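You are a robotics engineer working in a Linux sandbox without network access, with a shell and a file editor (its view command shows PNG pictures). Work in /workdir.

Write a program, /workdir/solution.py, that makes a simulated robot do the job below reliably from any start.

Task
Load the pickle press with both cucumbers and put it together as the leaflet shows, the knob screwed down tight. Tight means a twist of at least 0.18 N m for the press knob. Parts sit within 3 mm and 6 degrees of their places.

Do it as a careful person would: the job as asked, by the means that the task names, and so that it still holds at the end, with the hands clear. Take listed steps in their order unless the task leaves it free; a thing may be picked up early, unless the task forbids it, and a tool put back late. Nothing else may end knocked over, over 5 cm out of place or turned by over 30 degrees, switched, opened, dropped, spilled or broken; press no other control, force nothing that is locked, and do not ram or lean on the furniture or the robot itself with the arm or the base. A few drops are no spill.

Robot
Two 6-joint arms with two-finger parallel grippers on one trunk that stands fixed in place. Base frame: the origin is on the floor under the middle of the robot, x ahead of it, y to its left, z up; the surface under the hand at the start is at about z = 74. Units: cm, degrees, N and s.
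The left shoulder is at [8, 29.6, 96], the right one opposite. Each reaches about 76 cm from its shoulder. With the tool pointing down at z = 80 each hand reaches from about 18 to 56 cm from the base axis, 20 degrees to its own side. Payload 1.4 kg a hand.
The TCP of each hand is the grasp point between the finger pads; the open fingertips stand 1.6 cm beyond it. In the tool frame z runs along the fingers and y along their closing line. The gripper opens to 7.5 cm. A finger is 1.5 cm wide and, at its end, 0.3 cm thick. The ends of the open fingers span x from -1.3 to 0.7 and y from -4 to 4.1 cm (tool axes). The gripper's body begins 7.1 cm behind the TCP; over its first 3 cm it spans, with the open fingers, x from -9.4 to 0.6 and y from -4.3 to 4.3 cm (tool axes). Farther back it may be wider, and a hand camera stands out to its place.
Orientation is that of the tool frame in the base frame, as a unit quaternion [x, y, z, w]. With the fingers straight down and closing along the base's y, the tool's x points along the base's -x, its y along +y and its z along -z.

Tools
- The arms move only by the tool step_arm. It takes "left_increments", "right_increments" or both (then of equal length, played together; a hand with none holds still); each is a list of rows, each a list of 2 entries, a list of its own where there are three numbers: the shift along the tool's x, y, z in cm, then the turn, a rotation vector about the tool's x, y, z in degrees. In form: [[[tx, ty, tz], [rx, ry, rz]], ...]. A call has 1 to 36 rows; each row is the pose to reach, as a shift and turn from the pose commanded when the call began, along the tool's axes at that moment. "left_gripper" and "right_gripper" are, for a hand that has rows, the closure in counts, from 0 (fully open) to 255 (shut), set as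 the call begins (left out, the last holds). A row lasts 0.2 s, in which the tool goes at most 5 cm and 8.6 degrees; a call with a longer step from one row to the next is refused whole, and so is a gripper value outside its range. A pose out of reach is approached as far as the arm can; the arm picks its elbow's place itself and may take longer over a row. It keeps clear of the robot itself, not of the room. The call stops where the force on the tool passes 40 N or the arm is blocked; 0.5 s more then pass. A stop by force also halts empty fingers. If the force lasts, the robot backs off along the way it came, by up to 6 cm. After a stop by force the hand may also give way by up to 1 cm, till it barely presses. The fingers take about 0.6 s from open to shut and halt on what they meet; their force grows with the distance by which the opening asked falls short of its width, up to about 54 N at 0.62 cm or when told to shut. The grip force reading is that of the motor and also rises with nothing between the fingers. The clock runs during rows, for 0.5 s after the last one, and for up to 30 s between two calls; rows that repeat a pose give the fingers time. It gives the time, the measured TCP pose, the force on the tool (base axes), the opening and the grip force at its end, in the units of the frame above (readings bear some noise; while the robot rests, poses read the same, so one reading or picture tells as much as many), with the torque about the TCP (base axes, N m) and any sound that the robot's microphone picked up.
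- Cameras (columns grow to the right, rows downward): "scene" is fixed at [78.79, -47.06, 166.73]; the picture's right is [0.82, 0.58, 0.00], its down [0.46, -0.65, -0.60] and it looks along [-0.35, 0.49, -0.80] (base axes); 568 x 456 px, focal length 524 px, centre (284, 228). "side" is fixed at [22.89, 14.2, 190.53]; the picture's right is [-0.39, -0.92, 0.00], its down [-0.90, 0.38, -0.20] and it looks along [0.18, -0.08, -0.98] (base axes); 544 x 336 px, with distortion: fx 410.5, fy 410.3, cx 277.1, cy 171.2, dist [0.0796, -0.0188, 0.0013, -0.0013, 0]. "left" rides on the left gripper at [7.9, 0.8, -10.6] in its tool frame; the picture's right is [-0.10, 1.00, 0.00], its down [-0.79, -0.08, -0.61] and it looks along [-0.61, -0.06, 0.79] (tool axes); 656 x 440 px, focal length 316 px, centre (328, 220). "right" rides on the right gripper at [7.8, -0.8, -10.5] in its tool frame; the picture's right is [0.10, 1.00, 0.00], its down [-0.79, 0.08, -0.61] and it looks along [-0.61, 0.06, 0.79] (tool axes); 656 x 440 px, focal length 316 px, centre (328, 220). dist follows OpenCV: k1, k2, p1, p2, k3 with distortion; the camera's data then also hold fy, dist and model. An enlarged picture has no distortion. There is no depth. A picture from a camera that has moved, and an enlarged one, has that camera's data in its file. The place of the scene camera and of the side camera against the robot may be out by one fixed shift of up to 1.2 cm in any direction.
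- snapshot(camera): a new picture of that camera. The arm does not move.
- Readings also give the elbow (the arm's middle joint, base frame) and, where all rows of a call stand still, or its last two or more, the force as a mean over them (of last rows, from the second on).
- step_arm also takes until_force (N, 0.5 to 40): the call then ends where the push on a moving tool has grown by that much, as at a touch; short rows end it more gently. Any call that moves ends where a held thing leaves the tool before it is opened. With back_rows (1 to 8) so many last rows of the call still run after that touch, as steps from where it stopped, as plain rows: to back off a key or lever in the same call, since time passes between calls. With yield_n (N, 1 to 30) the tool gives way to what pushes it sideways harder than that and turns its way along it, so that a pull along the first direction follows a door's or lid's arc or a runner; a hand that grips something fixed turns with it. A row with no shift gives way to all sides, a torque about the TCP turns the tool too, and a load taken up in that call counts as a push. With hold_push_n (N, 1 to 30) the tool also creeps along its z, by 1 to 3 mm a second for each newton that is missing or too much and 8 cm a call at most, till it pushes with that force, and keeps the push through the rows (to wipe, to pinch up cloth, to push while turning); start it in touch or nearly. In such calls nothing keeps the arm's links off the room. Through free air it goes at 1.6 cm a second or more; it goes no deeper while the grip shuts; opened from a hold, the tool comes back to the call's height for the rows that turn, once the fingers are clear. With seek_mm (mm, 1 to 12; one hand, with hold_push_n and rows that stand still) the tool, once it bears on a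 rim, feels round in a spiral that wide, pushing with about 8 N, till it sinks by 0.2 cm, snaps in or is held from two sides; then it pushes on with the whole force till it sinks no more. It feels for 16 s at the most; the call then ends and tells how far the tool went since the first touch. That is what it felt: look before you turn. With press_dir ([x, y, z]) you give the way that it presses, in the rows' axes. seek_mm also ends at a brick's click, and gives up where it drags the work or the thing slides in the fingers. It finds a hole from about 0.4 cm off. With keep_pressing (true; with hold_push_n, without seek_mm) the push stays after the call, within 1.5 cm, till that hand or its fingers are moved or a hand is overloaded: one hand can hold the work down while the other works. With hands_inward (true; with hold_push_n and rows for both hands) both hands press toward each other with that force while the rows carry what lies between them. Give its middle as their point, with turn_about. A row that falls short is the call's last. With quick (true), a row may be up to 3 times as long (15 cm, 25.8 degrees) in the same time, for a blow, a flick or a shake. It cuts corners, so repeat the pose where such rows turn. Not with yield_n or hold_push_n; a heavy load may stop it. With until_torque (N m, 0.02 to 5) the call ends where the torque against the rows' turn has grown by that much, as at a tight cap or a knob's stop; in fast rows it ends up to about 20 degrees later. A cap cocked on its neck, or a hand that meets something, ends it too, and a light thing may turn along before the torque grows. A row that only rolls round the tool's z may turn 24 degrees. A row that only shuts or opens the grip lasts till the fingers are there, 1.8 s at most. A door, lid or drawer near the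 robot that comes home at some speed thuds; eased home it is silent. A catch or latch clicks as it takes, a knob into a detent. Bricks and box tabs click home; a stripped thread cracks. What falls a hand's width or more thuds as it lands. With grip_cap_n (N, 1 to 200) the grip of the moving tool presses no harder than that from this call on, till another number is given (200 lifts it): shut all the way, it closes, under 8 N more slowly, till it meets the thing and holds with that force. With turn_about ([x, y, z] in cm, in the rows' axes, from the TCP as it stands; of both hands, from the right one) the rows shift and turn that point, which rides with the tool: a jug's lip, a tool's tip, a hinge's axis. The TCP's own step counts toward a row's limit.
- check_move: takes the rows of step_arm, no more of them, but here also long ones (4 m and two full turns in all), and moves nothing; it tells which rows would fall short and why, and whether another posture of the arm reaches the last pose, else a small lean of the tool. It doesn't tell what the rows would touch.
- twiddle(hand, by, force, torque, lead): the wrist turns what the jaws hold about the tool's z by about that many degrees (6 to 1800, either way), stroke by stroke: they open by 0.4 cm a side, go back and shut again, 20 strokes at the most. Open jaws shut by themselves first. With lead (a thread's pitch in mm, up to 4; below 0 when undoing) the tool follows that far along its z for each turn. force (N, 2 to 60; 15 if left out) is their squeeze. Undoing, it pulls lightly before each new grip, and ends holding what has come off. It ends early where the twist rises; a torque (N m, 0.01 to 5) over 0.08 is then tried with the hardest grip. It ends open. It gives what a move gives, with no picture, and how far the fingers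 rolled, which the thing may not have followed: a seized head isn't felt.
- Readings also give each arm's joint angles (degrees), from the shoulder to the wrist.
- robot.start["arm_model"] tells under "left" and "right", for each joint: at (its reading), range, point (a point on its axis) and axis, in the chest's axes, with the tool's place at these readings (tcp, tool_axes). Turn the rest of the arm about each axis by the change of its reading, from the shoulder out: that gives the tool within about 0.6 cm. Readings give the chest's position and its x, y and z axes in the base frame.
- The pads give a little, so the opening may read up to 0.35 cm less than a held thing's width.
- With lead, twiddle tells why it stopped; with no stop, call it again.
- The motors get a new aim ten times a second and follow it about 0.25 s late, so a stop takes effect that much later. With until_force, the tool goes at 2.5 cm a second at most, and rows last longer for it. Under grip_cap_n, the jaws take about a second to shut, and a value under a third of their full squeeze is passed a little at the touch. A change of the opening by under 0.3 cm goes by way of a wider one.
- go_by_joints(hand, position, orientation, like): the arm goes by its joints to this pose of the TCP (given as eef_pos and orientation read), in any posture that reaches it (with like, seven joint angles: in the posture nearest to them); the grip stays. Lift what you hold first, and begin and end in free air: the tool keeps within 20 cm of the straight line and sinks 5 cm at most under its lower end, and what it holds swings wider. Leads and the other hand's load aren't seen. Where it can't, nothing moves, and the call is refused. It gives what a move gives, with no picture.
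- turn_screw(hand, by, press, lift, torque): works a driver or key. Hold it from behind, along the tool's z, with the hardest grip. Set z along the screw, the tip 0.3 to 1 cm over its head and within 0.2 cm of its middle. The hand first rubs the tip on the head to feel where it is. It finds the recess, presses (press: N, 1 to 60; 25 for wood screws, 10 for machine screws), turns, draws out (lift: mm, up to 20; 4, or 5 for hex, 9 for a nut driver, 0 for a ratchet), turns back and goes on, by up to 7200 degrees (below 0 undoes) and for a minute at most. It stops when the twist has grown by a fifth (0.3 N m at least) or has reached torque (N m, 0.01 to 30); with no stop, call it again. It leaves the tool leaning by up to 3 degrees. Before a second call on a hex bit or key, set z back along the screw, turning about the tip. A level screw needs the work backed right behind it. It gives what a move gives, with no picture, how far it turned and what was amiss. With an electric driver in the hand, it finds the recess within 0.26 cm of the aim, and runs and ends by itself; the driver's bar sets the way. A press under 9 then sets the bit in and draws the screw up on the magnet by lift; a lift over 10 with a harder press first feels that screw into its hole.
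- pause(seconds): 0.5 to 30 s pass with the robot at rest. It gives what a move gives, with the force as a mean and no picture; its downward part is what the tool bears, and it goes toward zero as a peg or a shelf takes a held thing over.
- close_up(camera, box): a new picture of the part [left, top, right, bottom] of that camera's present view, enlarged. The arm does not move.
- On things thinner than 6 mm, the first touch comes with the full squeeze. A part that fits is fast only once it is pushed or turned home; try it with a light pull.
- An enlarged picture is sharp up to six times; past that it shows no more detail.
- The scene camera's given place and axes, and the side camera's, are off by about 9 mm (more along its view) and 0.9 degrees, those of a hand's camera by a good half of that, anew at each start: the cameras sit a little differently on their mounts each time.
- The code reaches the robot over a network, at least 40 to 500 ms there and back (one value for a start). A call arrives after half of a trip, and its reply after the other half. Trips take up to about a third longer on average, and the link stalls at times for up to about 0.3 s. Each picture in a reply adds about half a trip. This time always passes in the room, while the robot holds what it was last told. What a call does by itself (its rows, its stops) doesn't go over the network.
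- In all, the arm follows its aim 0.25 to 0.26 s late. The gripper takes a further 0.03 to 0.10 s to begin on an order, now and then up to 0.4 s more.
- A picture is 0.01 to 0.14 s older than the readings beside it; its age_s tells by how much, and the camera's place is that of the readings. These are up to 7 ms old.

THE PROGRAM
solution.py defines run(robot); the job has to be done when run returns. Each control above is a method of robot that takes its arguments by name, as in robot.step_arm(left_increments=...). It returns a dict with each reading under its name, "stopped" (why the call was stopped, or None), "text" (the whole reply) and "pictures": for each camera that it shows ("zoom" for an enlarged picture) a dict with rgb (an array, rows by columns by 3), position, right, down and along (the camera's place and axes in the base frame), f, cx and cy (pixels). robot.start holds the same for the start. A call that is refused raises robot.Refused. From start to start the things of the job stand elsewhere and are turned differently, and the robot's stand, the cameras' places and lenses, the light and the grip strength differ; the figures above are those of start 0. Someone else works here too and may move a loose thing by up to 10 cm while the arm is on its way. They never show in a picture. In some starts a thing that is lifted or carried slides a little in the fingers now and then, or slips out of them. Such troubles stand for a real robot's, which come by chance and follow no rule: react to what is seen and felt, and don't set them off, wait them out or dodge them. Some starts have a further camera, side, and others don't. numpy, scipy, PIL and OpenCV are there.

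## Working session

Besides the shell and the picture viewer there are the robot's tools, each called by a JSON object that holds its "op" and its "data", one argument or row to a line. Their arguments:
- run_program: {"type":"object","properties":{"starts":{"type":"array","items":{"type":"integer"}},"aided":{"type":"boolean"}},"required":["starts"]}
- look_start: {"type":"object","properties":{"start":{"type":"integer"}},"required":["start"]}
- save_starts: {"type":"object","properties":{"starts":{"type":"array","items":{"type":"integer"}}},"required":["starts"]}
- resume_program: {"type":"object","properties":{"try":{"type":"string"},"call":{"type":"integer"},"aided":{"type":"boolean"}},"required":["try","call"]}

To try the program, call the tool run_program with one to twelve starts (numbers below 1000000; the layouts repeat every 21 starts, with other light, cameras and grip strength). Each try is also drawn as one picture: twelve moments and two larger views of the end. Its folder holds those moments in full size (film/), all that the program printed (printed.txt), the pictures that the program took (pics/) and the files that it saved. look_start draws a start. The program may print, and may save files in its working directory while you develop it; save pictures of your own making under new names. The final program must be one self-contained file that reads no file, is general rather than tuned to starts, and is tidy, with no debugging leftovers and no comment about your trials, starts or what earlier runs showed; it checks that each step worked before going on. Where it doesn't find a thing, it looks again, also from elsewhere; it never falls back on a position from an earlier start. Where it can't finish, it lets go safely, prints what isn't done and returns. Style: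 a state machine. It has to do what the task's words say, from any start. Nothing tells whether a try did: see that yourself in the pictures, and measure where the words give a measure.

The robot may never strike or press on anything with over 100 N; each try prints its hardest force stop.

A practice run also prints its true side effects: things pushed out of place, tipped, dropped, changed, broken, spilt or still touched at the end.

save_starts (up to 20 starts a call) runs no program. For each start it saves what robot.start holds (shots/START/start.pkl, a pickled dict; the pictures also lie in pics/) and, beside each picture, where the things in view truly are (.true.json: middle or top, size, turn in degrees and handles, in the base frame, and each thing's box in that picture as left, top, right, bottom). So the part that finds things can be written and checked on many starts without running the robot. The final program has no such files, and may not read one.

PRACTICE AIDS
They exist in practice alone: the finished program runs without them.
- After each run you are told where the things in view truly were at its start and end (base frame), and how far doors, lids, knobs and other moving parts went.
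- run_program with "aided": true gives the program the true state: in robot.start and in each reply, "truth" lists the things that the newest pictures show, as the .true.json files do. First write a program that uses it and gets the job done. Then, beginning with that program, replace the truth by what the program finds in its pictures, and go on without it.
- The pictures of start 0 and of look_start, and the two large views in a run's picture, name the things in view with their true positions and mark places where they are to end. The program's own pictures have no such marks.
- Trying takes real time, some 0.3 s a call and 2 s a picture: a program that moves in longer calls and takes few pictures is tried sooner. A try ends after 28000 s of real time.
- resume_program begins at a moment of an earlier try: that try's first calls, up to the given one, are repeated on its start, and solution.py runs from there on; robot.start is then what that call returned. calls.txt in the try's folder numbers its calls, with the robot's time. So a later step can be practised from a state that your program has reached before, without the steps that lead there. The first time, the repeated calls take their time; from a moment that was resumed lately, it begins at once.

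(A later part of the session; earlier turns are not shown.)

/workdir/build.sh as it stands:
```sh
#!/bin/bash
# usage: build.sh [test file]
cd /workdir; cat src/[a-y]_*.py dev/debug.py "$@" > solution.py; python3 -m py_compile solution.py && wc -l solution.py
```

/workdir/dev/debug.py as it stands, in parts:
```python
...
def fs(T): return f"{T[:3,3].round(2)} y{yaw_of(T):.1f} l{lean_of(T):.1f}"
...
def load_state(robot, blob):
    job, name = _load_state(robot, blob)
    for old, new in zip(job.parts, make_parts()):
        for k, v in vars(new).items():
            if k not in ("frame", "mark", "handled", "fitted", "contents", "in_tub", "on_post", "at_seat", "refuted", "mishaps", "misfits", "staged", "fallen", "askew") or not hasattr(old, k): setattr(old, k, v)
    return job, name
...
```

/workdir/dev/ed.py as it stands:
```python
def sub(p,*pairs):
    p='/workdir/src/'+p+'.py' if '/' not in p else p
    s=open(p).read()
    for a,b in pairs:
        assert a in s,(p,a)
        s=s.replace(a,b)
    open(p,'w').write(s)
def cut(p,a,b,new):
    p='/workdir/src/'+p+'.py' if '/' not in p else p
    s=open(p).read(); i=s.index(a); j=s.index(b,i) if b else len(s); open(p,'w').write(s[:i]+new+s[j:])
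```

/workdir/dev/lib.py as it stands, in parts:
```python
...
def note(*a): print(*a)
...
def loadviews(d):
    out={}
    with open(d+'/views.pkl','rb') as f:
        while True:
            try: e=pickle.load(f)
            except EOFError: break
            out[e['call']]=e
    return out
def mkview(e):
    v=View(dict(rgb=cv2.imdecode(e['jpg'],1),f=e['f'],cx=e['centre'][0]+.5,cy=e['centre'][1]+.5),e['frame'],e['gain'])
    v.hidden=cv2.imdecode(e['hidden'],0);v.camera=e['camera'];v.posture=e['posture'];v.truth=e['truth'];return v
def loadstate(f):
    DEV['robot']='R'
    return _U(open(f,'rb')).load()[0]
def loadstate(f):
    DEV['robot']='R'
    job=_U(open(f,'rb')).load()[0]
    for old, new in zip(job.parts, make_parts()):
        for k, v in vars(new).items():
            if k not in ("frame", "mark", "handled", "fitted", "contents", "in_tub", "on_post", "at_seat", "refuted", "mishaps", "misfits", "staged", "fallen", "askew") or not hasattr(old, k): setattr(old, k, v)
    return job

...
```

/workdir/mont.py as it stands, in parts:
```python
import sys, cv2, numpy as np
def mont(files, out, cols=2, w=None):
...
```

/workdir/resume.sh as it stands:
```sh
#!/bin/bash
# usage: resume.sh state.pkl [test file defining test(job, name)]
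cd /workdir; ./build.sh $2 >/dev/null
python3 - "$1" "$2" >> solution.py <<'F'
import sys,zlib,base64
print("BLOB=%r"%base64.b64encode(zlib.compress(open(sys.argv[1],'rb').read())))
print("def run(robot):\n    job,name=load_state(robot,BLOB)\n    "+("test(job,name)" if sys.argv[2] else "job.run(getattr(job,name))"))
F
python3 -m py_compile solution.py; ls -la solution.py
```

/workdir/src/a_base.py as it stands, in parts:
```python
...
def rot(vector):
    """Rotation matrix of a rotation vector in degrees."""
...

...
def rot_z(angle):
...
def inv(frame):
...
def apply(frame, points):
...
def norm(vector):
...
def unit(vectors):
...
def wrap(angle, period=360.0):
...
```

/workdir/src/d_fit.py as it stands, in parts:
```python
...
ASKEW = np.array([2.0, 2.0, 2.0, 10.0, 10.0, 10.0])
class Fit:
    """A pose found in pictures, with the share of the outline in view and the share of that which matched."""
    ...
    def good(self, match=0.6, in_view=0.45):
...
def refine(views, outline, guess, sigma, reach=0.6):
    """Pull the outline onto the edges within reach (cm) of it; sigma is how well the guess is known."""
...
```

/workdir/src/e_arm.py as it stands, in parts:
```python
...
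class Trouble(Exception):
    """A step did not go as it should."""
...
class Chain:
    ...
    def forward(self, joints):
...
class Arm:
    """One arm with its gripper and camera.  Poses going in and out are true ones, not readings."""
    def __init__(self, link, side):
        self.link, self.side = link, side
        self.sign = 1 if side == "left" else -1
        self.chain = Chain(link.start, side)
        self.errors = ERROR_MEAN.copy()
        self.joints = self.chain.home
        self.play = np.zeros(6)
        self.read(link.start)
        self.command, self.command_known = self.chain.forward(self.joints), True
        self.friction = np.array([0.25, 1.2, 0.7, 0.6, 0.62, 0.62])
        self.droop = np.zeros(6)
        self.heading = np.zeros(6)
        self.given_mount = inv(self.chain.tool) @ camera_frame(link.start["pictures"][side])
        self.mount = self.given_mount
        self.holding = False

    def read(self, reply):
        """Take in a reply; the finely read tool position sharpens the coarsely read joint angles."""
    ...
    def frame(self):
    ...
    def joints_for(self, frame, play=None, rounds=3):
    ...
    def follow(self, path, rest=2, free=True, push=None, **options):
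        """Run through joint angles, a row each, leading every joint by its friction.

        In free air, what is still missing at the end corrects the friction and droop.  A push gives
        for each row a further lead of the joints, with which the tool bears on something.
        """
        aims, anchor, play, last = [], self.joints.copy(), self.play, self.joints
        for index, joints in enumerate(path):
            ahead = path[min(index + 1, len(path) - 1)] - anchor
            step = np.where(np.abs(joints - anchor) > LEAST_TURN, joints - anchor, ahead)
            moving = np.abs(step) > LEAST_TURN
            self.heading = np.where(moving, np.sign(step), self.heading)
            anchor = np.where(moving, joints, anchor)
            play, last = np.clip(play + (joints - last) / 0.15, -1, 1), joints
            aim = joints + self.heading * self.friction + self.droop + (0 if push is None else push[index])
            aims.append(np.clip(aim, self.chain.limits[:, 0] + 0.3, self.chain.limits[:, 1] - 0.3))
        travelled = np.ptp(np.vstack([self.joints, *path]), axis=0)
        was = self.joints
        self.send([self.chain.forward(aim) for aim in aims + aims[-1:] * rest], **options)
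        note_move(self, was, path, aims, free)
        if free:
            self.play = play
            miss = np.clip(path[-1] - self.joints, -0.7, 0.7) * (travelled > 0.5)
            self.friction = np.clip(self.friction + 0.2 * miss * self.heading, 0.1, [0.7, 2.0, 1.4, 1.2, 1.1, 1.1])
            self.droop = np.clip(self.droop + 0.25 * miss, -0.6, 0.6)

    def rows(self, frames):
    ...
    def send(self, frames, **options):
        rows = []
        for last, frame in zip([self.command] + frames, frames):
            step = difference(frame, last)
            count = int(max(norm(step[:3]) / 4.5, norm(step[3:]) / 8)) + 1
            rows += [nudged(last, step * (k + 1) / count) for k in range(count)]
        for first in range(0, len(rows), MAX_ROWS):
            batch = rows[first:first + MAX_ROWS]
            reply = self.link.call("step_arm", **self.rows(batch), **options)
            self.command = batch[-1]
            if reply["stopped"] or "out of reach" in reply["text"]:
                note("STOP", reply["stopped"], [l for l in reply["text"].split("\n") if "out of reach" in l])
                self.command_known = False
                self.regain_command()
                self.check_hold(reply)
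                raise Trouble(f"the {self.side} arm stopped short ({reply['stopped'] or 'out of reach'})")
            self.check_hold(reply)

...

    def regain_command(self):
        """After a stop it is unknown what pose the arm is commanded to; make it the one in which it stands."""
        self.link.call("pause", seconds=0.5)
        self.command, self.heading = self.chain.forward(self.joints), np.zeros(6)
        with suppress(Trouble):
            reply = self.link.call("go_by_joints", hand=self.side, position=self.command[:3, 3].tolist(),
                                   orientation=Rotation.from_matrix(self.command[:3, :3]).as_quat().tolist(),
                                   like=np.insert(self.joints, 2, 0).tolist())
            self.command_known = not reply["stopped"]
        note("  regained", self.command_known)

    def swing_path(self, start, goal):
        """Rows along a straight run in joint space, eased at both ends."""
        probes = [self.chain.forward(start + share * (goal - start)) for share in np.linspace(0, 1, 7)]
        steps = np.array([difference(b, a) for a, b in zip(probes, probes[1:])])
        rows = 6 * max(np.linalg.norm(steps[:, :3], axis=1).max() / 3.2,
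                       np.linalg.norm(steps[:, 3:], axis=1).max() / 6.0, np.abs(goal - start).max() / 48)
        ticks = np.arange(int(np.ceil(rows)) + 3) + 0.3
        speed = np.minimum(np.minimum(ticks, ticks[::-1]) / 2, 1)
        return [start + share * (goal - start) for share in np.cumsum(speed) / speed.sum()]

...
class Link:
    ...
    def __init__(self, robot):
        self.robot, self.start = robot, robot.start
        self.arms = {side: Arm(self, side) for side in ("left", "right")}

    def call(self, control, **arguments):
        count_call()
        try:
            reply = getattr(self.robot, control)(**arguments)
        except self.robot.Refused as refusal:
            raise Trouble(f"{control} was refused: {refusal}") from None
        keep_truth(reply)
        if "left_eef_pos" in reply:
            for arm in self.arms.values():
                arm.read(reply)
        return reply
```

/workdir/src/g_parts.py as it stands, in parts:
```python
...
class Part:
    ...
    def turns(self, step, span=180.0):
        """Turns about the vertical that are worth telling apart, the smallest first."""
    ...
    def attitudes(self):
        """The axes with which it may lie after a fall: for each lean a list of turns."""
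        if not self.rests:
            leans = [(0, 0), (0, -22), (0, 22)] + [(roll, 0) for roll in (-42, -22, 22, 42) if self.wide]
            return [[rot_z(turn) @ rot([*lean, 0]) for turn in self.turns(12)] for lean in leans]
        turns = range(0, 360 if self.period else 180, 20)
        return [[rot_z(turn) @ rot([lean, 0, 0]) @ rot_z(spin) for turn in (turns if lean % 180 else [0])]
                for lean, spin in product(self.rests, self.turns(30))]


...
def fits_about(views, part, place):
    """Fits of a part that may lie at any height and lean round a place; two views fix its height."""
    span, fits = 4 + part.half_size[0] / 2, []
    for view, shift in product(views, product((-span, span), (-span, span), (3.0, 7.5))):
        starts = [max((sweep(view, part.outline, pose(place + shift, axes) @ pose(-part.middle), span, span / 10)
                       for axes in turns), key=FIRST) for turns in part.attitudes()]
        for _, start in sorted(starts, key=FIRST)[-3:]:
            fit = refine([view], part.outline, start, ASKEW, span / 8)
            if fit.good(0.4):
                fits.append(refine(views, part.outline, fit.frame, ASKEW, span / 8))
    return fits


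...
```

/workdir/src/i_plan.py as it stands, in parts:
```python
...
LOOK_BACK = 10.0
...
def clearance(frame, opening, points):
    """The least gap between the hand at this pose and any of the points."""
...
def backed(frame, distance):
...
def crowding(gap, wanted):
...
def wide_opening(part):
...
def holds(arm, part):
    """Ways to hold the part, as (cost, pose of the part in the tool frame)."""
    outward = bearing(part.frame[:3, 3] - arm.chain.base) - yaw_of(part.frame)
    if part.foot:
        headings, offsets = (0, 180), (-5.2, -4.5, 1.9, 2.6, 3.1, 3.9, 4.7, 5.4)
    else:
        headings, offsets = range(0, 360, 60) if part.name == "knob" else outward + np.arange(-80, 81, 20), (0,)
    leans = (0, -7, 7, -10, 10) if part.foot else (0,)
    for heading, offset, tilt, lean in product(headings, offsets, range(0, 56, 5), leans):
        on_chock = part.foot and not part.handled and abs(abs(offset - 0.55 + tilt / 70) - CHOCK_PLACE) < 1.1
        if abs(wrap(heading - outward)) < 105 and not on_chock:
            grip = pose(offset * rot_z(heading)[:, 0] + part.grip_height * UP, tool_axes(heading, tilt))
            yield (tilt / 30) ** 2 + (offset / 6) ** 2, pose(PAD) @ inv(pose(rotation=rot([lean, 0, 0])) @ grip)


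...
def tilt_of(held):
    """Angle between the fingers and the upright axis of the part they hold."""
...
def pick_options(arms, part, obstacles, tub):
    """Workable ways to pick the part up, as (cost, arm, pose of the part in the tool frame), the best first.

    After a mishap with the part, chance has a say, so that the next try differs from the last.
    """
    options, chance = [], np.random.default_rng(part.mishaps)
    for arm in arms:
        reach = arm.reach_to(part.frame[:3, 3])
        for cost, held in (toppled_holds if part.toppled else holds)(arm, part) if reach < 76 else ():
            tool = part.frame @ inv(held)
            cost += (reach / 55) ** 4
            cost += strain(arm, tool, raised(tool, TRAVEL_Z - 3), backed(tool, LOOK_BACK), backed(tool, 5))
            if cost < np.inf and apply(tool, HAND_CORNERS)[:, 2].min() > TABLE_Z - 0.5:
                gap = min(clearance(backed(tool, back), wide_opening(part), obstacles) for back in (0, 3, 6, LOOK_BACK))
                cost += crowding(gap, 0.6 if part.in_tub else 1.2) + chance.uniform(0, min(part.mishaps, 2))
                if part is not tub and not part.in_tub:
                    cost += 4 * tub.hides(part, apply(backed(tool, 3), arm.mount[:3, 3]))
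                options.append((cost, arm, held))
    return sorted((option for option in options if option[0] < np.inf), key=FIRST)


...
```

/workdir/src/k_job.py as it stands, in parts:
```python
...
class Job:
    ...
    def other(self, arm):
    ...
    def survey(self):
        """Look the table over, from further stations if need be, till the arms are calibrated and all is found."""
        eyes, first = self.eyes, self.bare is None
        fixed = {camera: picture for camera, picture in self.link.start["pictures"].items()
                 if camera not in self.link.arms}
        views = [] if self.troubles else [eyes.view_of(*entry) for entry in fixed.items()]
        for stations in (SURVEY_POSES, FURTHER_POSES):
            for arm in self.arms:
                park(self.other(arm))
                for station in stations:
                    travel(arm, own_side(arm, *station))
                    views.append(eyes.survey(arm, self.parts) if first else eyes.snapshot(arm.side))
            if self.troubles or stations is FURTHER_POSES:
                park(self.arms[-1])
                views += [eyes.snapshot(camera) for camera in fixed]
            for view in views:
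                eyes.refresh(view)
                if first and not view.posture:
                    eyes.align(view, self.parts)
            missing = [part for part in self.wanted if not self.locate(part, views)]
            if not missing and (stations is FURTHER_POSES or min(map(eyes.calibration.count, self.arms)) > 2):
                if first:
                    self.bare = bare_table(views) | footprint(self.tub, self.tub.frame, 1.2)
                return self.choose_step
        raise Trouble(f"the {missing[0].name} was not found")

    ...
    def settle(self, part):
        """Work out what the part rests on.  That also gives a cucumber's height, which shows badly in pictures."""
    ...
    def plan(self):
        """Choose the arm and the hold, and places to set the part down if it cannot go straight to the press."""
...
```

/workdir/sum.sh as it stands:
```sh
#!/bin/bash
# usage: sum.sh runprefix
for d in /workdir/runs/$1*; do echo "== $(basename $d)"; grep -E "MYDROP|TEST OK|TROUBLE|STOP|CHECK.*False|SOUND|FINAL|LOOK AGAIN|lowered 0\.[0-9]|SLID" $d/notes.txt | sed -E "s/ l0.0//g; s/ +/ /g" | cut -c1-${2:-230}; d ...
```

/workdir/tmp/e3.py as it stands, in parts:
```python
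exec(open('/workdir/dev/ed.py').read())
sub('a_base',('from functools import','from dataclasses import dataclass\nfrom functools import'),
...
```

View /workdir/tmp/m.png

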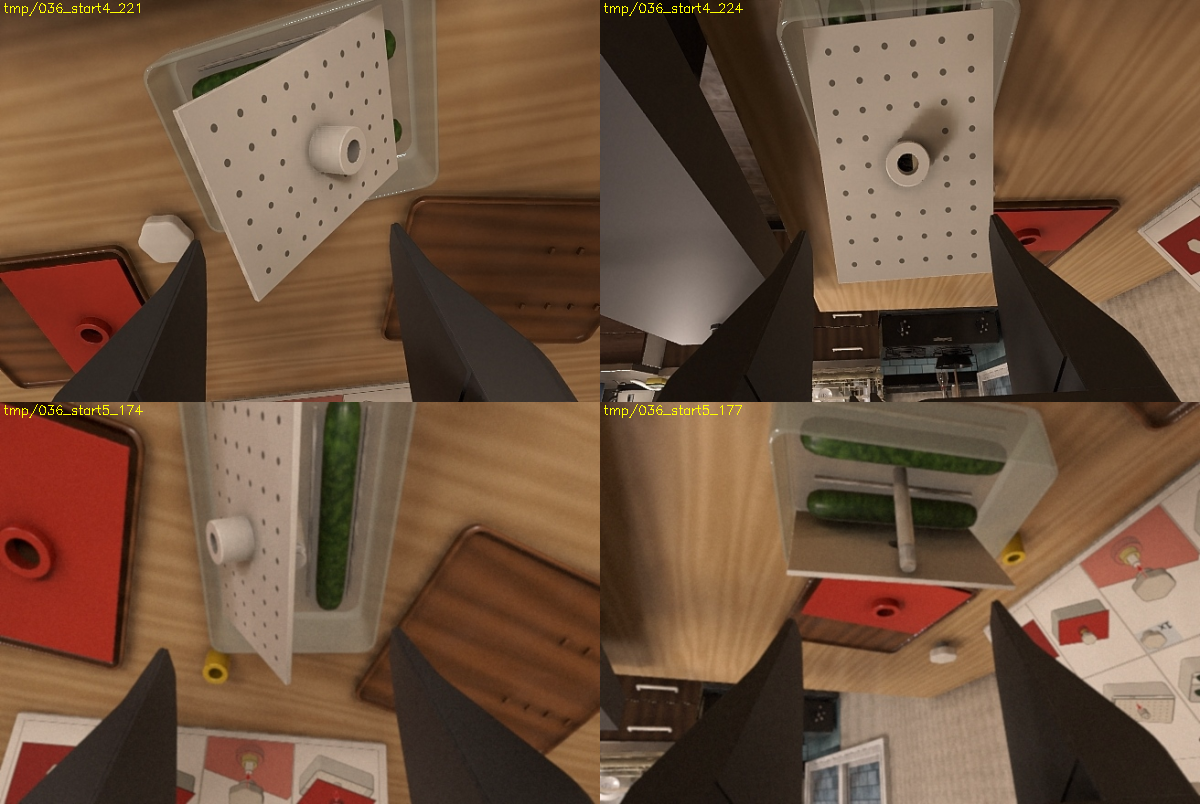

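```bash
cd /workdir && cat dev/ed.py; cat > tmp/e4.py <<'F'
exec(open('/workdir/dev/ed.py').read())
sub('e_arm',
('''        self.command, self.command_known = self.chain.forward(self.joints), True
''','''        self.command = self.chain.forward(self.joints)
'''),
('''        if free:
            self.play = play
''','''        if free:
            if norm((self.chain.forward(path[-1]) - self.chain.forward(self.joints))[:3, 3]) > 3.2:
                self.link.regain_commands()
                raise Trouble(f"something is in the way of the {self.side} hand")
            self.play = play
'''),
('''                self.command_known = False
                self.regain_command()
''','''                self.link.regain_commands()
'''),
('''        self.arms = {side: Arm(self, side) for side in ("left", "right")}
''','''        self.arms = {side: Arm(self, side) for side in ("left", "right")}
        self.commands_known = True
'''),
('''                arm.read(reply)
        return reply
''','''                arm.read(reply)
        return reply

    def regain_commands(self):
        """A stop leaves both arms commanded to unknown poses; give them known ones."""
        self.call("pause", seconds=0.5)
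        self.commands_known = all([arm.stand_still() for arm in self.arms.values()])
        note("  regained", self.commands_known)
'''))
cut('e_arm','    def regain_command(self):','    def swing_path','''    def stand_still(self):
        """Command the arm outright to the pose in which it stands; tells whether that went through."""
        self.command, self.heading = self.chain.forward(self.joints), np.zeros(6)
        with suppress(Trouble):
            return not self.link.call("go_by_joints", hand=self.side, position=self.command[:3, 3].tolist(),
                                      orientation=Rotation.from_matrix(self.command[:3, :3]).as_quat().tolist(),
                                      like=np.insert(self.joints, 2, 0).tolist())["stopped"]
        return False

''')
sub('k_job',
('''        for arm in self.arms:
            if not arm.command_known:
                arm.regain_command()
''','''        if not self.link.commands_known:
            self.link.regain_commands()
'''))
sub('i_plan',
('''                gap = min(clearance(backed(tool, back), wide_opening(part), obstacles) for back in (0, 3, 6, LOOK_BACK))
                cost += crowding(gap, 0.6 if part.in_tub else 1.2) + chance.uniform(0, min(part.mishaps, 2))
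''','''                gaps = [clearance(backed(tool, back), wide_opening(part), obstacles) for back in (0, 3, 6, 8, 10)]
                cost += crowding(min(gaps), 0.6) + crowding(min(gaps[2:]), 1.2) if part.in_tub else crowding(min(gaps), 1.2)
                cost += chance.uniform(0, min(part.mishaps, 2))
'''))
F
./py tmp/e4.py; grep -n "regain_command\b\|command_known" src/*; sed -n 1,188p src/c_models.py
```

```text
def sub(p,*pairs):
    p='/workdir/src/'+p+'.py' if '/' not in p else p
    s=open(p).read()
    for a,b in pairs:
        assert a in s,(p,a)
        s=s.replace(a,b)
    open(p,'w').write(s)
def cut(p,a,b,new):
    p='/workdir/src/'+p+'.py' if '/' not in p else p
    s=open(p).read(); i=s.index(a); j=s.index(b,i) if b else len(s); open(p,'w').write(s[:i]+new+s[j:])

# ---------------------------------------------------------------- outlines of the parts
# An outline is an array of edge samples for a given eye, one to a row: point, tangent, the
# way in which the channel falls, channel, and whether the eye can see the sample.

TUB_HALF_SIZE, TUB_HEIGHT, TUB_WALL = np.array([9.49, 6.735]), 5.9, 0.24
POST_RADIUS, POST_TOP, THREAD_TOP = 0.585, 10.0, 9.6
RIB_PLACES, RIB_TOP = (-5.0, -1.4, 1.4, 5.0), 0.9
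PLATE_HALF_SIZE = np.array([8.7, 5.95])
LID_HALF_SIZE = np.array([9.7, 6.95])
FINGER_CORNERS = np.array([(0.561, -0.023, 1.456), (0.7, 0.224, 1.367), (0.678, 0.725, -1.32), (0.72, 2.294, -5.16),
                           (0.416, 2.494, -6.328), (-0.803, -0.046, 1.088), (-5.405, 0.183, -4.424)])


def edge(points, tangents, outward, channel, seen=True):
    rows = np.empty((len(points), 11))
    rows[:, 0:3], rows[:, 3:6], rows[:, 6:9] = points, tangents, outward
    rows[:, 9], rows[:, 10] = channel, seen
    return rows


def line(start, end, outward, channel, count, seen=True):
    start, end = np.array(start, float), np.array(end, float)
    along = (np.arange(count)[:, None] + 0.5) / count
    return edge(start + along * (end - start), unit(end - start), outward, channel, seen)


@lru_cache(maxsize=None)
def circle(radius, count, lobe=0.0):
    """Points and outward normals of a level circle, or of a six-lobed one."""
    angle = (np.arange(count) + 0.5) * 2 * np.pi / count
    radial = np.c_[np.cos(angle), np.sin(angle), np.zeros(count)]
    radii = (radius + lobe * np.cos(6 * angle))[:, None]
    slope = (6 * lobe * np.sin(6 * angle))[:, None]
    return radial * radii, unit(radial * radii + np.cross(UP, radial) * slope)


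@lru_cache(maxsize=None)
def rectangle(half_length, half_width, corner=0.3):
    """Points and outward normals of a level rectangle's sides, without the corners."""
    points, normals = [], []
    for sign in (-1, 1):
        for x in np.linspace(corner - half_length, half_length - corner, 22):
            points.append([x, sign * half_width, 0])
            normals.append([0, sign, 0])
        for y in np.linspace(corner - half_width, half_width - corner, 16):
            points.append([sign * half_length, y, 0])
            normals.append([sign, 0, 0])
    return np.array(points), np.array(normals, float)


def facing(shape, eye):
    points, normals = shape
    return np.sum((eye - points) * normals, axis=1) > 0


def ring(shape, z, channel, seen=True, sign=1):
    points, normals = shape
    return edge(points + z * UP, np.cross(UP, normals), sign * normals, channel, seen)


def flanks(shape, bottom, top, channel, eye, count, seen=True):
    """The two upright edges of a prism's silhouette."""
    points, normals = shape
    aside = unit((points - eye)[:, :2]) @ [-eye[1], eye[0]]
    return np.vstack([line(points[k] + bottom * UP, points[k] + top * UP, normals[k], channel, count,
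                           seen and norm(eye[:2]) > 1.15 * norm(points[k])) for k in (aside.argmin(), aside.argmax())])


def covered(points, eye, z, half_size):
    """Which of the points a level cover at the height z keeps from the eye."""
    crossing = points + (eye - points) * ((z - points[:, 2]) / (eye[2] - points[:, 2] + 1e-9))[:, None]
    return (points[:, 2] < z) & (eye[2] > z) & np.all(np.abs(crossing[:, :2]) < half_size, axis=1)


def clear_of(rows, eye, radius, bottom, top):
    """Leave out the samples that lie before or behind an upright cylinder."""
    rays = rows[:, :3] - eye
    flat = np.sum(rays[:, :2] ** 2, axis=1) + 1e-9
    nearest = -(rays[:, :2] @ eye[:2]) / flat
    inside = np.sqrt(np.maximum(nearest ** 2 - (eye[:2] @ eye[:2] - radius ** 2) / flat, 0))
    middle, extent = eye[2] + rays[:, 2] * nearest, np.abs(rays[:, 2]) * inside
    rows[:, 10] *= (inside == 0) | (middle - extent > top) | (middle + extent < bottom)
    return rows


def colourless(outline):
    """The same outline for edges of any kind, as in deep shadow or against the floor."""
    return lambda eye: np.where(np.arange(11) == 9, EITHER, outline(eye))


def post_outline(eye, bottom, channel=EITHER):
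    tip = circle(0.48, 16)
    return np.vstack([flanks(circle(POST_RADIUS, 40), bottom, POST_TOP - 0.3, channel, eye, 12),
                      ring(tip, POST_TOP, PALE, tip[1] @ unit(eye * [1, 1, 0]) < -0.6)])


def wall_outline(eye):
    outer, inner, foot = (rectangle(*TUB_HALF_SIZE - inset, 1.5) for inset in (0, TUB_WALL, 0.14))
    near = facing(outer, eye)
    steep = np.sum((eye - outer[0]) * outer[1], axis=1) < 0.1 * eye[2]
    return np.vstack([ring(outer, TUB_HEIGHT, GREY, ~near), ring(inner, TUB_HEIGHT, EITHER, ~steep, -1),
                      ring(foot, 0.19, GREY, ~steep)[::2]])


def tub_outline(eye):
    ribs = [line([-6, y, 0.77], [6, y, 0.77], [0, 1, 0], RIDGE, 12) for y in RIB_PLACES]
    return np.vstack([wall_outline(eye), post_outline(eye, 2.0)] + ribs)


def plate_outline(eye):
    thickness, hub_radius, hub_top, bore, hole_radius, hole_pitch = 0.4, 1.3, 2.8, 0.645, 0.16, 1.8
    middles = hole_pitch * np.array([(i, j + 0.5, 0) for i in range(-4, 5) for j in range(-3, 3)
                                     if abs(i) > 1 or j not in (-1, 0)])
    points, normals = circle(hole_radius, 4)
    holes = (middles[:, None] + points).reshape(-1, 3), np.tile(normals, (len(middles), 1))
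    holes = clear_of(ring(holes, thickness, DARK, norm(eye) < 60), eye, hub_radius + 0.2, 0.5, hub_top)
    return np.vstack([ring(rectangle(*PLATE_HALF_SIZE), thickness, LIGHT), ring(circle(bore, 16), hub_top, DARK), holes])


def lid_outline(eye):
    """Seen from low down, the lip under the lid's near edges stands out below them."""
    underside, top, lip_inset, bore, collar_top = 0.63, 0.81, 0.62, 1.275, 2.15
    points, normals = shape = rectangle(*LID_HALF_SIZE)
    near = facing(shape, eye)
    low = facing((points + underside * UP, normals * underside - UP * lip_inset), eye)
    return np.vstack([ring(shape, top, RED, ~near), ring(shape, underside, RED, near & ~low),
                      ring(rectangle(*LID_HALF_SIZE - lip_inset, 1.5), 0, RED, low),
                      ring(circle(bore, 32), collar_top, RED, norm(eye) > 35, -1)])


def prism_end(shape, z, bevel, way, channel, eye):
    """The silhouette at an upright prism's bevelled top (way 1) or foot (way -1)."""
    points, normals = shape
    end_shows = way * (eye[2] - z) > 0
    on_end = facing((points + z * UP, normals + way * UP), eye) != end_shows
    points = points - bevel * np.where(on_end[:, None], normals, way * UP)
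    return ring((points, normals), z, channel, facing(shape, eye) != end_shows)


def sleeve_outline(eye):
    """Close under the hand, the sleeve's top mirrors it and shows no colour."""
    shape, bore, height, bevel = circle(1.184, 40), circle(0.672, 24), 2.8, 0.08
    steepness = unit(eye)[2]
    mirrors = norm(eye) < 21 and steepness > 0.5
    top = [prism_end(shape, height, bevel, 1, YELLOW, eye),
           ring(bore, height - 0.1 if steepness > 0 else 0.1, YELLOW, abs(steepness) > 0.5, -1)]
    return np.vstack([prism_end(shape, 0, bevel, -1, YELLOW, eye),
                      flanks(shape, 0.1, 1.3 if mirrors else height - 0.1, YELLOW, eye, 10)] + ([] if mirrors else top))


def knob_outline(eye):
    stem_radius, head_foot, head_top = 1.2, 1.73, 3.2
    stem, head = circle(stem_radius, 32), circle(2.441, 72, lobe=0.125)
    stem = np.vstack([prism_end(stem, 0, 0, -1, GREY, eye), flanks(stem, 0.1, 1.8, GREY, eye, 6)])
    head = np.vstack([prism_end(head, head_foot, 0, -1, PALE, eye), prism_end(head, head_top, 0.16, 1, PALE, eye),
                      flanks(head, 1.85, 2.95, PALE, eye, 8, abs(unit(eye)[2]) < 0.7)])
    return np.vstack([clear_of(head, eye, stem_radius, 0, head_foot), clear_of(stem, eye, 2.65, head_foot, head_top),
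                      ring(circle(0.66, 24), 0.05, DARK, unit(eye)[2] < -0.4)])


def cucumber_outline(eye):
    """A cylinder along x with a drawn-out cap at each end."""
    radius, half_length, cap_length = 1.28, 6.05, 1.9
    side = unit(np.cross([1, 0, 0], eye))
    toward = np.cross(side, [1, 0, 0])
    offset = min(radius / norm(eye[1:]), 0.9)
    tip = np.array([cap_length, radius, radius])
    angle = np.radians(np.linspace(-60, 60, 7))[:, None]
    rows = []
    for sign in (-1, 1):
        out = sign * side * np.sqrt(1 - offset ** 2) + toward * offset
        end = np.array([sign * half_length, 0, 0])
        rows.append(line(radius * out - end, radius * out + end, out, GREEN, 20))
        sight = unit((eye - end) / tip)
        cap = sign * np.cos(angle) * np.cross(sight, side) + np.sin(angle) * side
        rows.append(edge(end + tip * cap, tip * np.cross(sight, cap), cap, GREEN))
    return np.vstack(rows)


def finger_outline(opening):
    """The edges of both fingers that their own camera sees, in the tool frame."""
    rows = []
    for sign in (-1, 1):
        corners, out = (FINGER_CORNERS + [0, opening / 2, 0]) * [1, sign, 1], np.array([0, sign, 0])
        rows += [line(corners[first], corners[last], outward, DARK, count) for first, last, outward, count in
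                 ((0, 1, (1, 0, 1), 4), (1, 2, out, 14), (2, 3, out, 14), (3, 4, out, 4), (0, 5, -out, 8), (5, 6, -out, 14))]
    return np.vstack(rows)
```

```bash
cd /workdir && cat > tmp/e5.py <<'F'
exec(open('/workdir/dev/ed.py').read())
sub('g_parts',
('''            leans = [(0, 0), (0, -22), (0, 22)] + [(roll, 0) for roll in (-42, -22, 22, 42) if self.wide]
            return [[rot_z(turn) @ rot([*lean, 0]) for turn in self.turns(12)] for lean in leans]
''','''            leans = np.array([(0, 22), (0, 48), (22, 0), (42, 0), (62, 0)] if self.wide else [(0, 22)])
            return [[rot_z(turn) @ rot([*lean, 0]) for turn in self.turns(12)] for lean in [(0, 0), *leans, *-leans]]
'''),
('''            if fit.good(0.4):
                fits.append(refine(views, part.outline, fit.frame, ASKEW, span / 8))
''','''            above = [other for other in views if not part.wide or unit(apply(inv(fit.frame), other.eye))[2] > 0.2]
            if fit.good(0.4):
                fits.append(refine(above, part.outline, fit.frame, ASKEW, span / 8))
'''))
sub('i_plan',
('''        headings, offsets = range(0, 360, 60) if part.name == "knob" else outward + np.arange(-80, 81, 20), (0,)
''','''        headings, offsets = range(0, 360, 60) if part.name == "knob" else outward + np.arange(0, 360, 20), (0,)
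    most_swing = 181 if part.askew else 105 if part.foot or part.name == "knob" else 81
'''),
('''        if abs(wrap(heading - outward)) < 105 and not on_chock:''','''        if abs(wrap(heading - outward)) < most_swing and not on_chock:'''))
F
./py tmp/e5.py; cat > tmp/q4.py <<'F'
exec(open('/workdir/dev/lib.py').read())
for d,c0 in (('036_start4',218),('036_start5',171),('036_start0',224)):
    vs=loadviews('runs/'+d)
    job=loadstate(f'runs/{d}/s{c0:04d}_look_again.pkl')
    views=[mkview(vs[c]) for c in [c for c in vs if c>c0][:2]]
    t=time.time(); fits=sorted(fits_about(views,job.part,job.tub.frame[:3,3]),key=Fit.merit)[::-1]
    print(d,round(time.time()-t,1),views[0].truth['plate'])
    for f in fits[:4]: print('  ',fs(f.frame),round(f.match,2),round(f.in_view,2))
    if fits and fits[0].good(0.55):
        p=job.part; p.frame=fits[0].frame; p.askew=True; job.settle(p)
        t=time.time()
        try:
            arm,held,spots=job.plan(); print(arm.side,tilt_of(held),arm.joints_for(p.frame@inv(held)).round(),[fs(s) for s in spots],time.time()-t)
        except Trouble as e: print(e)
F
./py tmp/q4.py
```

```text
036_start4 42.6 {'name': 'press plate', 'centre': [29.8, 10.6, 84.4], 'size': [17.4, 11.9, 2.8], 'yaw': -82.0, 'tilt': 49, 'foot_top_z': [76.9, 91.8]}
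   [29.85  9.71 83.51] y-82.3 l49.0 0.89 0.99
   [29.85  9.71 83.51] y-82.3 l49.0 0.89 0.99
   [29.85  9.71 83.51] y-82.3 l49.0 0.89 0.99
   [29.85  9.71 83.51] y-82.3 l49.0 0.89 0.99
left 0.0 [ 13.  10. 138.  12.  44.   5.] [] 1.476287841796875
036_start5 43.9 {'name': 'press plate', 'centre': [41.4, 16.7, 80.3], 'size': [17.4, 11.9, 2.8], 'yaw': 17.0, 'tilt': 62, 'foot_top_z': [74.4, 86.2]}
   [39.29 17.96 79.62] y17.1 l61.5 0.83 0.92
   [39.29 17.96 79.62] y17.1 l61.5 0.83 0.92
   [49.73 25.12 75.24] y36.2 l55.6 0.0 0.0
right 35.0 [ 43.  56. 108. -64.  60.  53.] [] 1.5306696891784668
036_start0 40.1 {'name': 'press plate', 'centre': [35.8, 39.3, 76.2], 'size': [17.4, 11.9, 2.8], 'yaw': -11.0, 'tilt': 5, 'foot_top_z': [74.0, 78.4]}
   [35.17 39.35 74.86] y-11.2 l4.8 0.96 0.44
   [35.17 39.35 74.86] y-11.2 l4.8 0.96 0.44
   [35.17 39.35 74.86] y-11.2 l4.8 0.96 0.44
   [33.92 38.54 80.93] y97.5 l47.3 0.27 0.21
```

```bash
cd /workdir && cat > tmp/e6.py <<'F'
exec(open('/workdir/dev/ed.py').read())
sub('i_plan',
('''            cost += (reach / 55) ** 4
''','''            cost += (reach / 55) ** 4 + part.askew * (tilt_of(tool) / 20) ** 2
'''))
F
./py tmp/e6.py; (cat tmp/t_drops.py; echo "def test(job, name): job.run(getattr(job, name))") > tmp/t_drops_r.py; ./resume.sh runs/036_start5/s0171_look_again.pkl tmp/t_drops_r.py
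```

```text
-rw-r--r-- 1 agent agent 142477 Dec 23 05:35 solution.py
```

{"op": "resume_program", "data": {
  "try": "036_start5",
  "call": 171,
  "aided": true
}}

```text
start 5: the program crashed; ended at 518 s after 82 calls; force stops 0; side effects: none; picture: runs/038_start5/film.png
truly, at the start (base frame, cm): pickle tub middle [40.1, 20.7, 79.0], turned 18.0 degrees; cucumber middle [48.4, 56.1, 75.7], turned -5.0 degrees; cucumber middle [46.8, 50.5, 75.7], turned -5.0 degrees; press plate middle [46.6, 40.5, 75.8], turned -5.0 degrees; press sleeve middle [55.7, 18.1, 75.4], turned 73.0 degrees; press lid middle [48.9, 1.3, 75.5], turned 0.0 degrees; press knob middle [67.0, -9.9, 75.6], turned 120.0 degrees; cucumber tray middle [47.0, 46.5, 74.6], turned -95.0 degrees; oak tray middle [48.9, -3.3, 74.6], turned -90.0 degrees
truly, at the end (base frame, cm): pickle tub middle [40.1, 20.7, 79.0], turned 18.0 degrees; cucumber middle [41.2, 17.8, 75.7], turned 19.0 degrees; cucumber middle [39.0, 23.7, 75.7], turned 18.0 degrees; press plate middle [40.1, 20.7, 78.3], turned 18.0 degrees; press sleeve middle [40.2, 20.8, 81.1], turned 77.0 degrees; press lid middle [48.9, 1.3, 75.5], turned 0.0 degrees; press knob middle [67.0, -9.9, 75.6], turned 120.0 degrees; oak tray middle [48.9, -3.3, 74.6], turned -90.0 degrees; cucumber tray middle [47.0, 46.3, 74.6], turned -94.0 degrees; pickle press leaflet middle [75.1, 20.9, 87.3], turned -79.0 degrees
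trouble: dropped on purpose
Traceback (most recent call last):
  File "solution.py", line 2426, in run
    test(job,name)
    ~~~~^^^^^^^^^^
  File "solution.py", line 2422, in test
    def test(job, name): job.run(getattr(job, name))
                         ~~~~~~~^^^^^^^^^^^^^^^^^^^^
  File "solution.py", line 1674, in run
    state = state()
  File "solution.py", line 2206, in recover
    if not self.link.commands_known:
           ^^^^^^^^^^^^^^^^^^^^^^^^
AttributeError: 'Link' object has no attribute 'commands_known'
```

```bash
cd /workdir && ./sum.sh 038 170; sed -i 's/^    job, name = _load_state(robot, blob)$/    job, name = _load_state(robot, blob); job.link.commands_known = True/' dev/debug.py; ./resume.sh runs/036_start4/s0218_look_again.pkl tmp/t_drops_r.py
```

```text
== 038_start5
171 0s LOOK AGAIN plate [([41.4, 16.7, 80.3], 17.0, 62, 74.4)]
226 469s SLID [-0. -0.05 -0.04 0.77 -1.35 5.89]
228 475s lowered 0.2 [0.08 0.05 2.81] y0.2 l0.5 ['[0. 0. 2.9] y0.0 t0'] [([40.1, 20.7, 79.0], 18.0, 0, 74.0)]
253 518s MYDROP sleeve [-0.1 -0.1] ['[0.13 0.06 5.7 ] y59.0 t0']
253 518s TROUBLE dropped on purpose
-rw-r--r-- 1 agent agent 143061 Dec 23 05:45 solution.py
```

{"op": "resume_program", "data": {
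  "try": "036_start4",
  "call": 218,
  "aided": true
}}

```text
start 4: the program ran to its end; ended at 1384 s after 355 calls; force stops 0; side effects: none; picture: runs/039_start4/film.png
truly, at the start (base frame, cm): pickle tub middle [55.5, 1.5, 79.0], turned -83.0 degrees; cucumber middle [52.8, 39.5, 75.7], turned -8.0 degrees; cucumber middle [50.8, 34.0, 75.7], turned -8.0 degrees; press plate middle [50.0, 24.0, 75.8], turned -8.0 degrees; press sleeve middle [44.5, -29.1, 75.8], turned -62.0 degrees; press lid middle [52.2, -19.0, 75.5], turned 1.0 degrees; press knob middle [39.9, -5.7, 75.6], turned 147.0 degrees; cucumber tray middle [50.8, 29.9, 74.6], turned -98.0 degrees; oak tray middle [52.3, -23.6, 74.6], turned -89.0 degrees
truly, at the end (base frame, cm): pickle tub middle [30.9, 10.8, 79.0], turned -62.0 degrees; press plate middle [31.0, 10.7, 78.3], turned 121.0 degrees; press sleeve middle [26.6, 17.5, 78.7], turned 43.0 degrees; press lid middle [52.2, -19.0, 75.5], turned 1.0 degrees; press knob middle [39.9, -5.7, 75.6], turned 147.0 degrees; cucumber tray middle [50.8, 29.9, 74.6], turned -98.0 degrees; oak tray middle [52.3, -23.6, 74.6], turned -89.0 degrees
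trouble: dropped on purpose
trouble: the tub is not where it was
trouble: the tub is not where it was
trouble: the tub is not where it was
trouble: the tub is not where it was
trouble: the tub is not where it was
trouble: the tub is not where it was
trouble: the sleeve is not where it was
trouble: the tub is not where it was
trouble: the tub is not where it was
trouble: the tub is not where it was
trouble: the tub is not where it was
not done: the sleeve is not in its place; the lid is not in its place; the knob is not in its place; the knob is not tight
```

```bash
cd /workdir && grep -v -E "trim|learn|in hand" runs/039_start4/notes.txt | cut -c1-190 | head -90
```

```text
218 0s STATE look_again plate left
218 0s LOOK AGAIN plate [([29.8, 10.6, 84.4], -82.0, 49, 76.9)]
224 548s   fit on tub [29.86  9.69 83.5 ] y-82.3 l49.1 m0.90 v0.99 [0.01 0.01 0.01 0.09 0.1  0.1 ]
224 548s   fit on tub [29.86  9.69 83.5 ] y-82.3 l49.1 m0.90 v0.99 [0.01 0.01 0.01 0.09 0.1  0.1 ]
224 548s STATE choose_step plate left
224 548s STATE approach plate left
224 548s   plan left tilt 20 [0.6 0.  2.5] []
227 587s   fit plate [29.92  9.52 83.45] y-82.4 l49.1 m0.83 v0.93 [0.01 0.01 0.02 0.1  0.12 0.1 ]
227 587s   sight plate [29.92  9.52 83.45] y-82.4 l49.1 truth [([29.8, 10.6, 84.4], -82.0, 49, 76.9)]
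229 591s   fit plate [29.93  9.51 83.45] y-82.4 l49.2 m0.81 v0.89 [0.01 0.01 0.02 0.08 0.11 0.09]
229 591s   sight plate [29.93  9.51 83.45] y-82.4 l49.2 truth [([29.8, 10.6, 84.4], -82.0, 49, 76.9)]
229 591s STATE grasp plate left
232 598s   grasp miss [-0.07  0.03 -0.13]
233 601s   gripped 2.66 38.6
233 601s STATE lift plate left
236 606s   fit held plate [28.98  9.92 88.92] y-82.7 l48.2 m0.77 v0.80 [0.01 0.01 0.01 0.08 0.1  0.08]
236 606s STATE deliver plate left
236 606s STATE mount plate left
239 617s   fit held plate [29.95  8.86 87.95] y96.9 l0.0 m0.78 v0.81 [0.01 0.01 0.01 0.08 0.11 0.07]
242 626s   fit tub [29.77  8.61 74.08] y-82.9 l0.2 m0.91 v0.96 [0.01 0.04 0.02 0.07 0.12 0.08]
242 626s   sight tub [29.77  8.61 74.08] y-82.9 l0.0 truth [([29.9, 8.7, 79.0], -83.0, 0, 74.0)]
242 626s   RELATIVE plate old [-0.11  0.09 13.85] y179.7 l0.1 new [-0.26  0.2  13.81] y179.7 l0.1 ['[-0.2   0.02 13.8 ] y180.0 l0.0 t1']
246 637s   fit held plate [30.01  8.43 85.02] y97.0 l1.6 m0.79 v0.80 [0.01 0.01 0.01 0.08 0.11 0.07]
246 637s STATE enter plate left
247 640s   over post [ 0.27  0.23 10.95] y180.0 l1.5 ['[ 0.22  0.17 10.8 ] y180.0 l0.0 t1'] [([29.9, 8.7, 79.0], -83.0, 0, 74.0)]
249 642s   fit held plate [29.71  8.76 83.86] y97.2 l0.5 m0.75 v0.80 [0.01 0.01 0.01 0.08 0.11 0.07]
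250 646s   lowered 0 [0.03 0.09 8.78] y-180.0 l0.2 ['[0.  0.  8.8] y180.0 l0.0 t0'] [([29.9, 8.7, 79.0], -83.0, 0, 74.0)]
250 646s STATE lower plate left
251 646s   fit held plate [29.79  8.72 82.77] y97.1 l0.3 m0.75 v0.80 [0.01 0.01 0.01 0.09 0.11 0.07]
252 654s   lowered 0 [0.12 0.   2.85] y179.9 l0.2 ['[-0.01 -0.1   2.9 ] y180.0 l0.0 t0'] [([29.9, 8.6, 79.0], -83.0, 0, 74.0)]
252 654s   before release [29.83  8.57 76.9 ] y97.0 l0.2 [([29.8, 8.6, 78.4], 97.0, 0, 76.9)] tub [([29.9, 8.6, 79.0], -83.0, 0, 74.0)]
254 657s   opened ['[-0.01 -0.1   2.9 ] y180.0 l0.0 t0'] tub [([29.9, 8.6, 79.0], -83.0, 0, 74.0)]
257 663s STATE check plate left
260 670s   fit tub [29.83  8.71 74.  ] y-82.8 l0.2 m0.96 v0.96 [0.02 0.01 0.02 0.11 0.16 0.13]
260 670s   sight tub [29.83  8.71 74.  ] y-82.8 l0.0 truth [([29.9, 8.6, 79.0], -83.0, 0, 74.0)]
261 670s   fit plate [29.79  8.65 76.91] y-83.1 l0.2 m0.76 v0.97 [0.01 0.01 0.02 0.17 0.18 0.06]
261 670s   sight plate [29.79  8.65 76.91] y-83.1 l0.0 truth [([29.8, 8.6, 78.3], 97.0, 0, 76.9)]
261 670s   CHECK plate True [ 0.06 -0.05 -0.03  0.    0.   -0.22] ['[-0.01 -0.1   2.9 ] y180.0 l0.0 t0']
261 670s STATE choose_step plate left
261 670s STATE approach sleeve left
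261 670s   plan right tilt 5 [0.2 0.  2.7] []
265 684s   fit sleeve [ 44.09 -29.37  74.49] y0.8 l0.0 m0.97 v1.00 [0.02 0.02 0.07 0.27 0.27 4.39]
265 684s   sight sleeve [ 44.09 -29.37  74.49] y0.8 l0.0 truth [([44.5, -29.1, 75.8], -62.0, 0, 74.4)]
267 687s   fit sleeve [ 44.07 -29.37  74.5 ] y-0.4 l0.0 m1.00 v1.00 [0.04 0.04 0.11 0.47 0.47 4.49]
267 687s   sight sleeve [ 44.07 -29.37  74.5 ] y-0.4 l0.0 truth [([44.5, -29.1, 75.8], -62.0, 0, 74.4)]
267 687s STATE grasp sleeve right
270 695s   grasp miss [ 0.02 -0.05  0.12]
271 698s   gripped 2.27 30.5
271 698s STATE lift sleeve right
274 704s   fit held sleeve [ 44.02 -29.57  88.14] y0.1 l0.4 m1.00 v0.50 [0.06 0.06 0.16 1.4  1.41 2.99]
274 704s STATE deliver sleeve right
274 704s STATE mount sleeve right
278 716s MYDROP sleeve [-0.4  0.2] ['[-7.67 -0.07  3.3 ] y143.0 l0.0 t180']
278 716s TROUBLE dropped on purpose
278 716s STATE recover sleeve right
281 722s STATE look_again sleeve right
281 722s LOOK AGAIN sleeve [([28.9, 16.2, 78.7], 60.0, 180, 77.3)]
287 732s   fit on tub [29.05 16.35 77.3 ] y-0.7 l0.2 m0.92 v1.00 [0.02 0.03 0.02 0.74 0.49 2.61]
287 732s   fit on tub [29.05 16.35 77.3 ] y-0.7 l0.2 m0.92 v1.00 [0.02 0.03 0.02 0.74 0.49 2.61]
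287 732s STATE choose_step sleeve right
287 732s STATE approach sleeve right
287 732s   plan left tilt 0 [0.  0.  2.8] []
291 748s   fit sleeve [28.84 16.19 77.56] y-2.2 l0.1 m0.99 v1.00 [0.03 0.01 0.07 0.22 0.3  3.95]
291 748s   sight sleeve [28.84 16.19 77.56] y-2.2 l0.0 truth [([28.9, 16.2, 78.7], 60.0, 180, 77.3)]
293 751s   fit sleeve [28.9  16.15 77.47] y-1.6 l0.0 m1.00 v1.00 [0.06 0.01 0.13 0.44 0.5  4.54]
293 751s   sight sleeve [28.9  16.15 77.47] y-1.6 l0.0 truth [([28.9, 16.2, 78.7], 60.0, 180, 77.3)]
293 751s STATE grasp sleeve left
296 758s   grasp miss [ 0.02 -0.06  0.08]
297 766s   gripped 2.55 26.9
297 766s STATE lift sleeve left
300 770s   fit held sleeve [28.76 17.14 87.38] y0.1 l4.1 m1.00 v0.79 [0.07 0.02 0.13 1.08 1.44 2.96]
300 770s STATE deliver sleeve left
300 770s STATE mount sleeve left
302 776s   fit held sleeve [31.64  8.71 87.16] y-47.9 l2.8 m0.94 v0.82 [0.06 0.05 0.13 1.18 1.31 2.95]
302 776s   SLID [-0.32 -0.05  0.6   0.33  0.02 -0.97]
303 776s   fit tub [31.37 10.84 74.69] y-74.1 l0.7 m0.31 v0.67 [0.12 0.11 0.18 0.67 0.7  0.91]
304 776s TROUBLE the tub is not where it was
304 776s STATE recover sleeve left
305 780s STATE deliver sleeve left
305 780s STATE mount sleeve left
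307 782s   fit held sleeve [31.73  8.62 87.47] y-48.2 l3.2 m0.97 v0.79 [0.06 0.06 0.14 1.2  1.3  2.93]
308 782s   fit tub [29.88 12.14 74.82] y-80.9 l0.8 m0.33 v0.63 [0.08 0.09 0.11 0.53 0.57 0.5 ]
309 782s TROUBLE the tub is not where it was
309 782s STATE recover sleeve left
310 786s STATE deliver sleeve left
310 786s STATE mount sleeve left
312 788s   fit held sleeve [31.68  8.72 87.72] y-47.8 l3.5 m0.93 v0.79 [0.06 0.06 0.14 1.19 1.3  2.93]
313 788s   fit tub [30.87 12.03 75.33] y-85.5 l3.7 m0.33 v0.63 [0.1  0.11 0.14 0.61 0.56 0.52]
314 788s TROUBLE the tub is not where it was
314 788s STATE recover sleeve left
```

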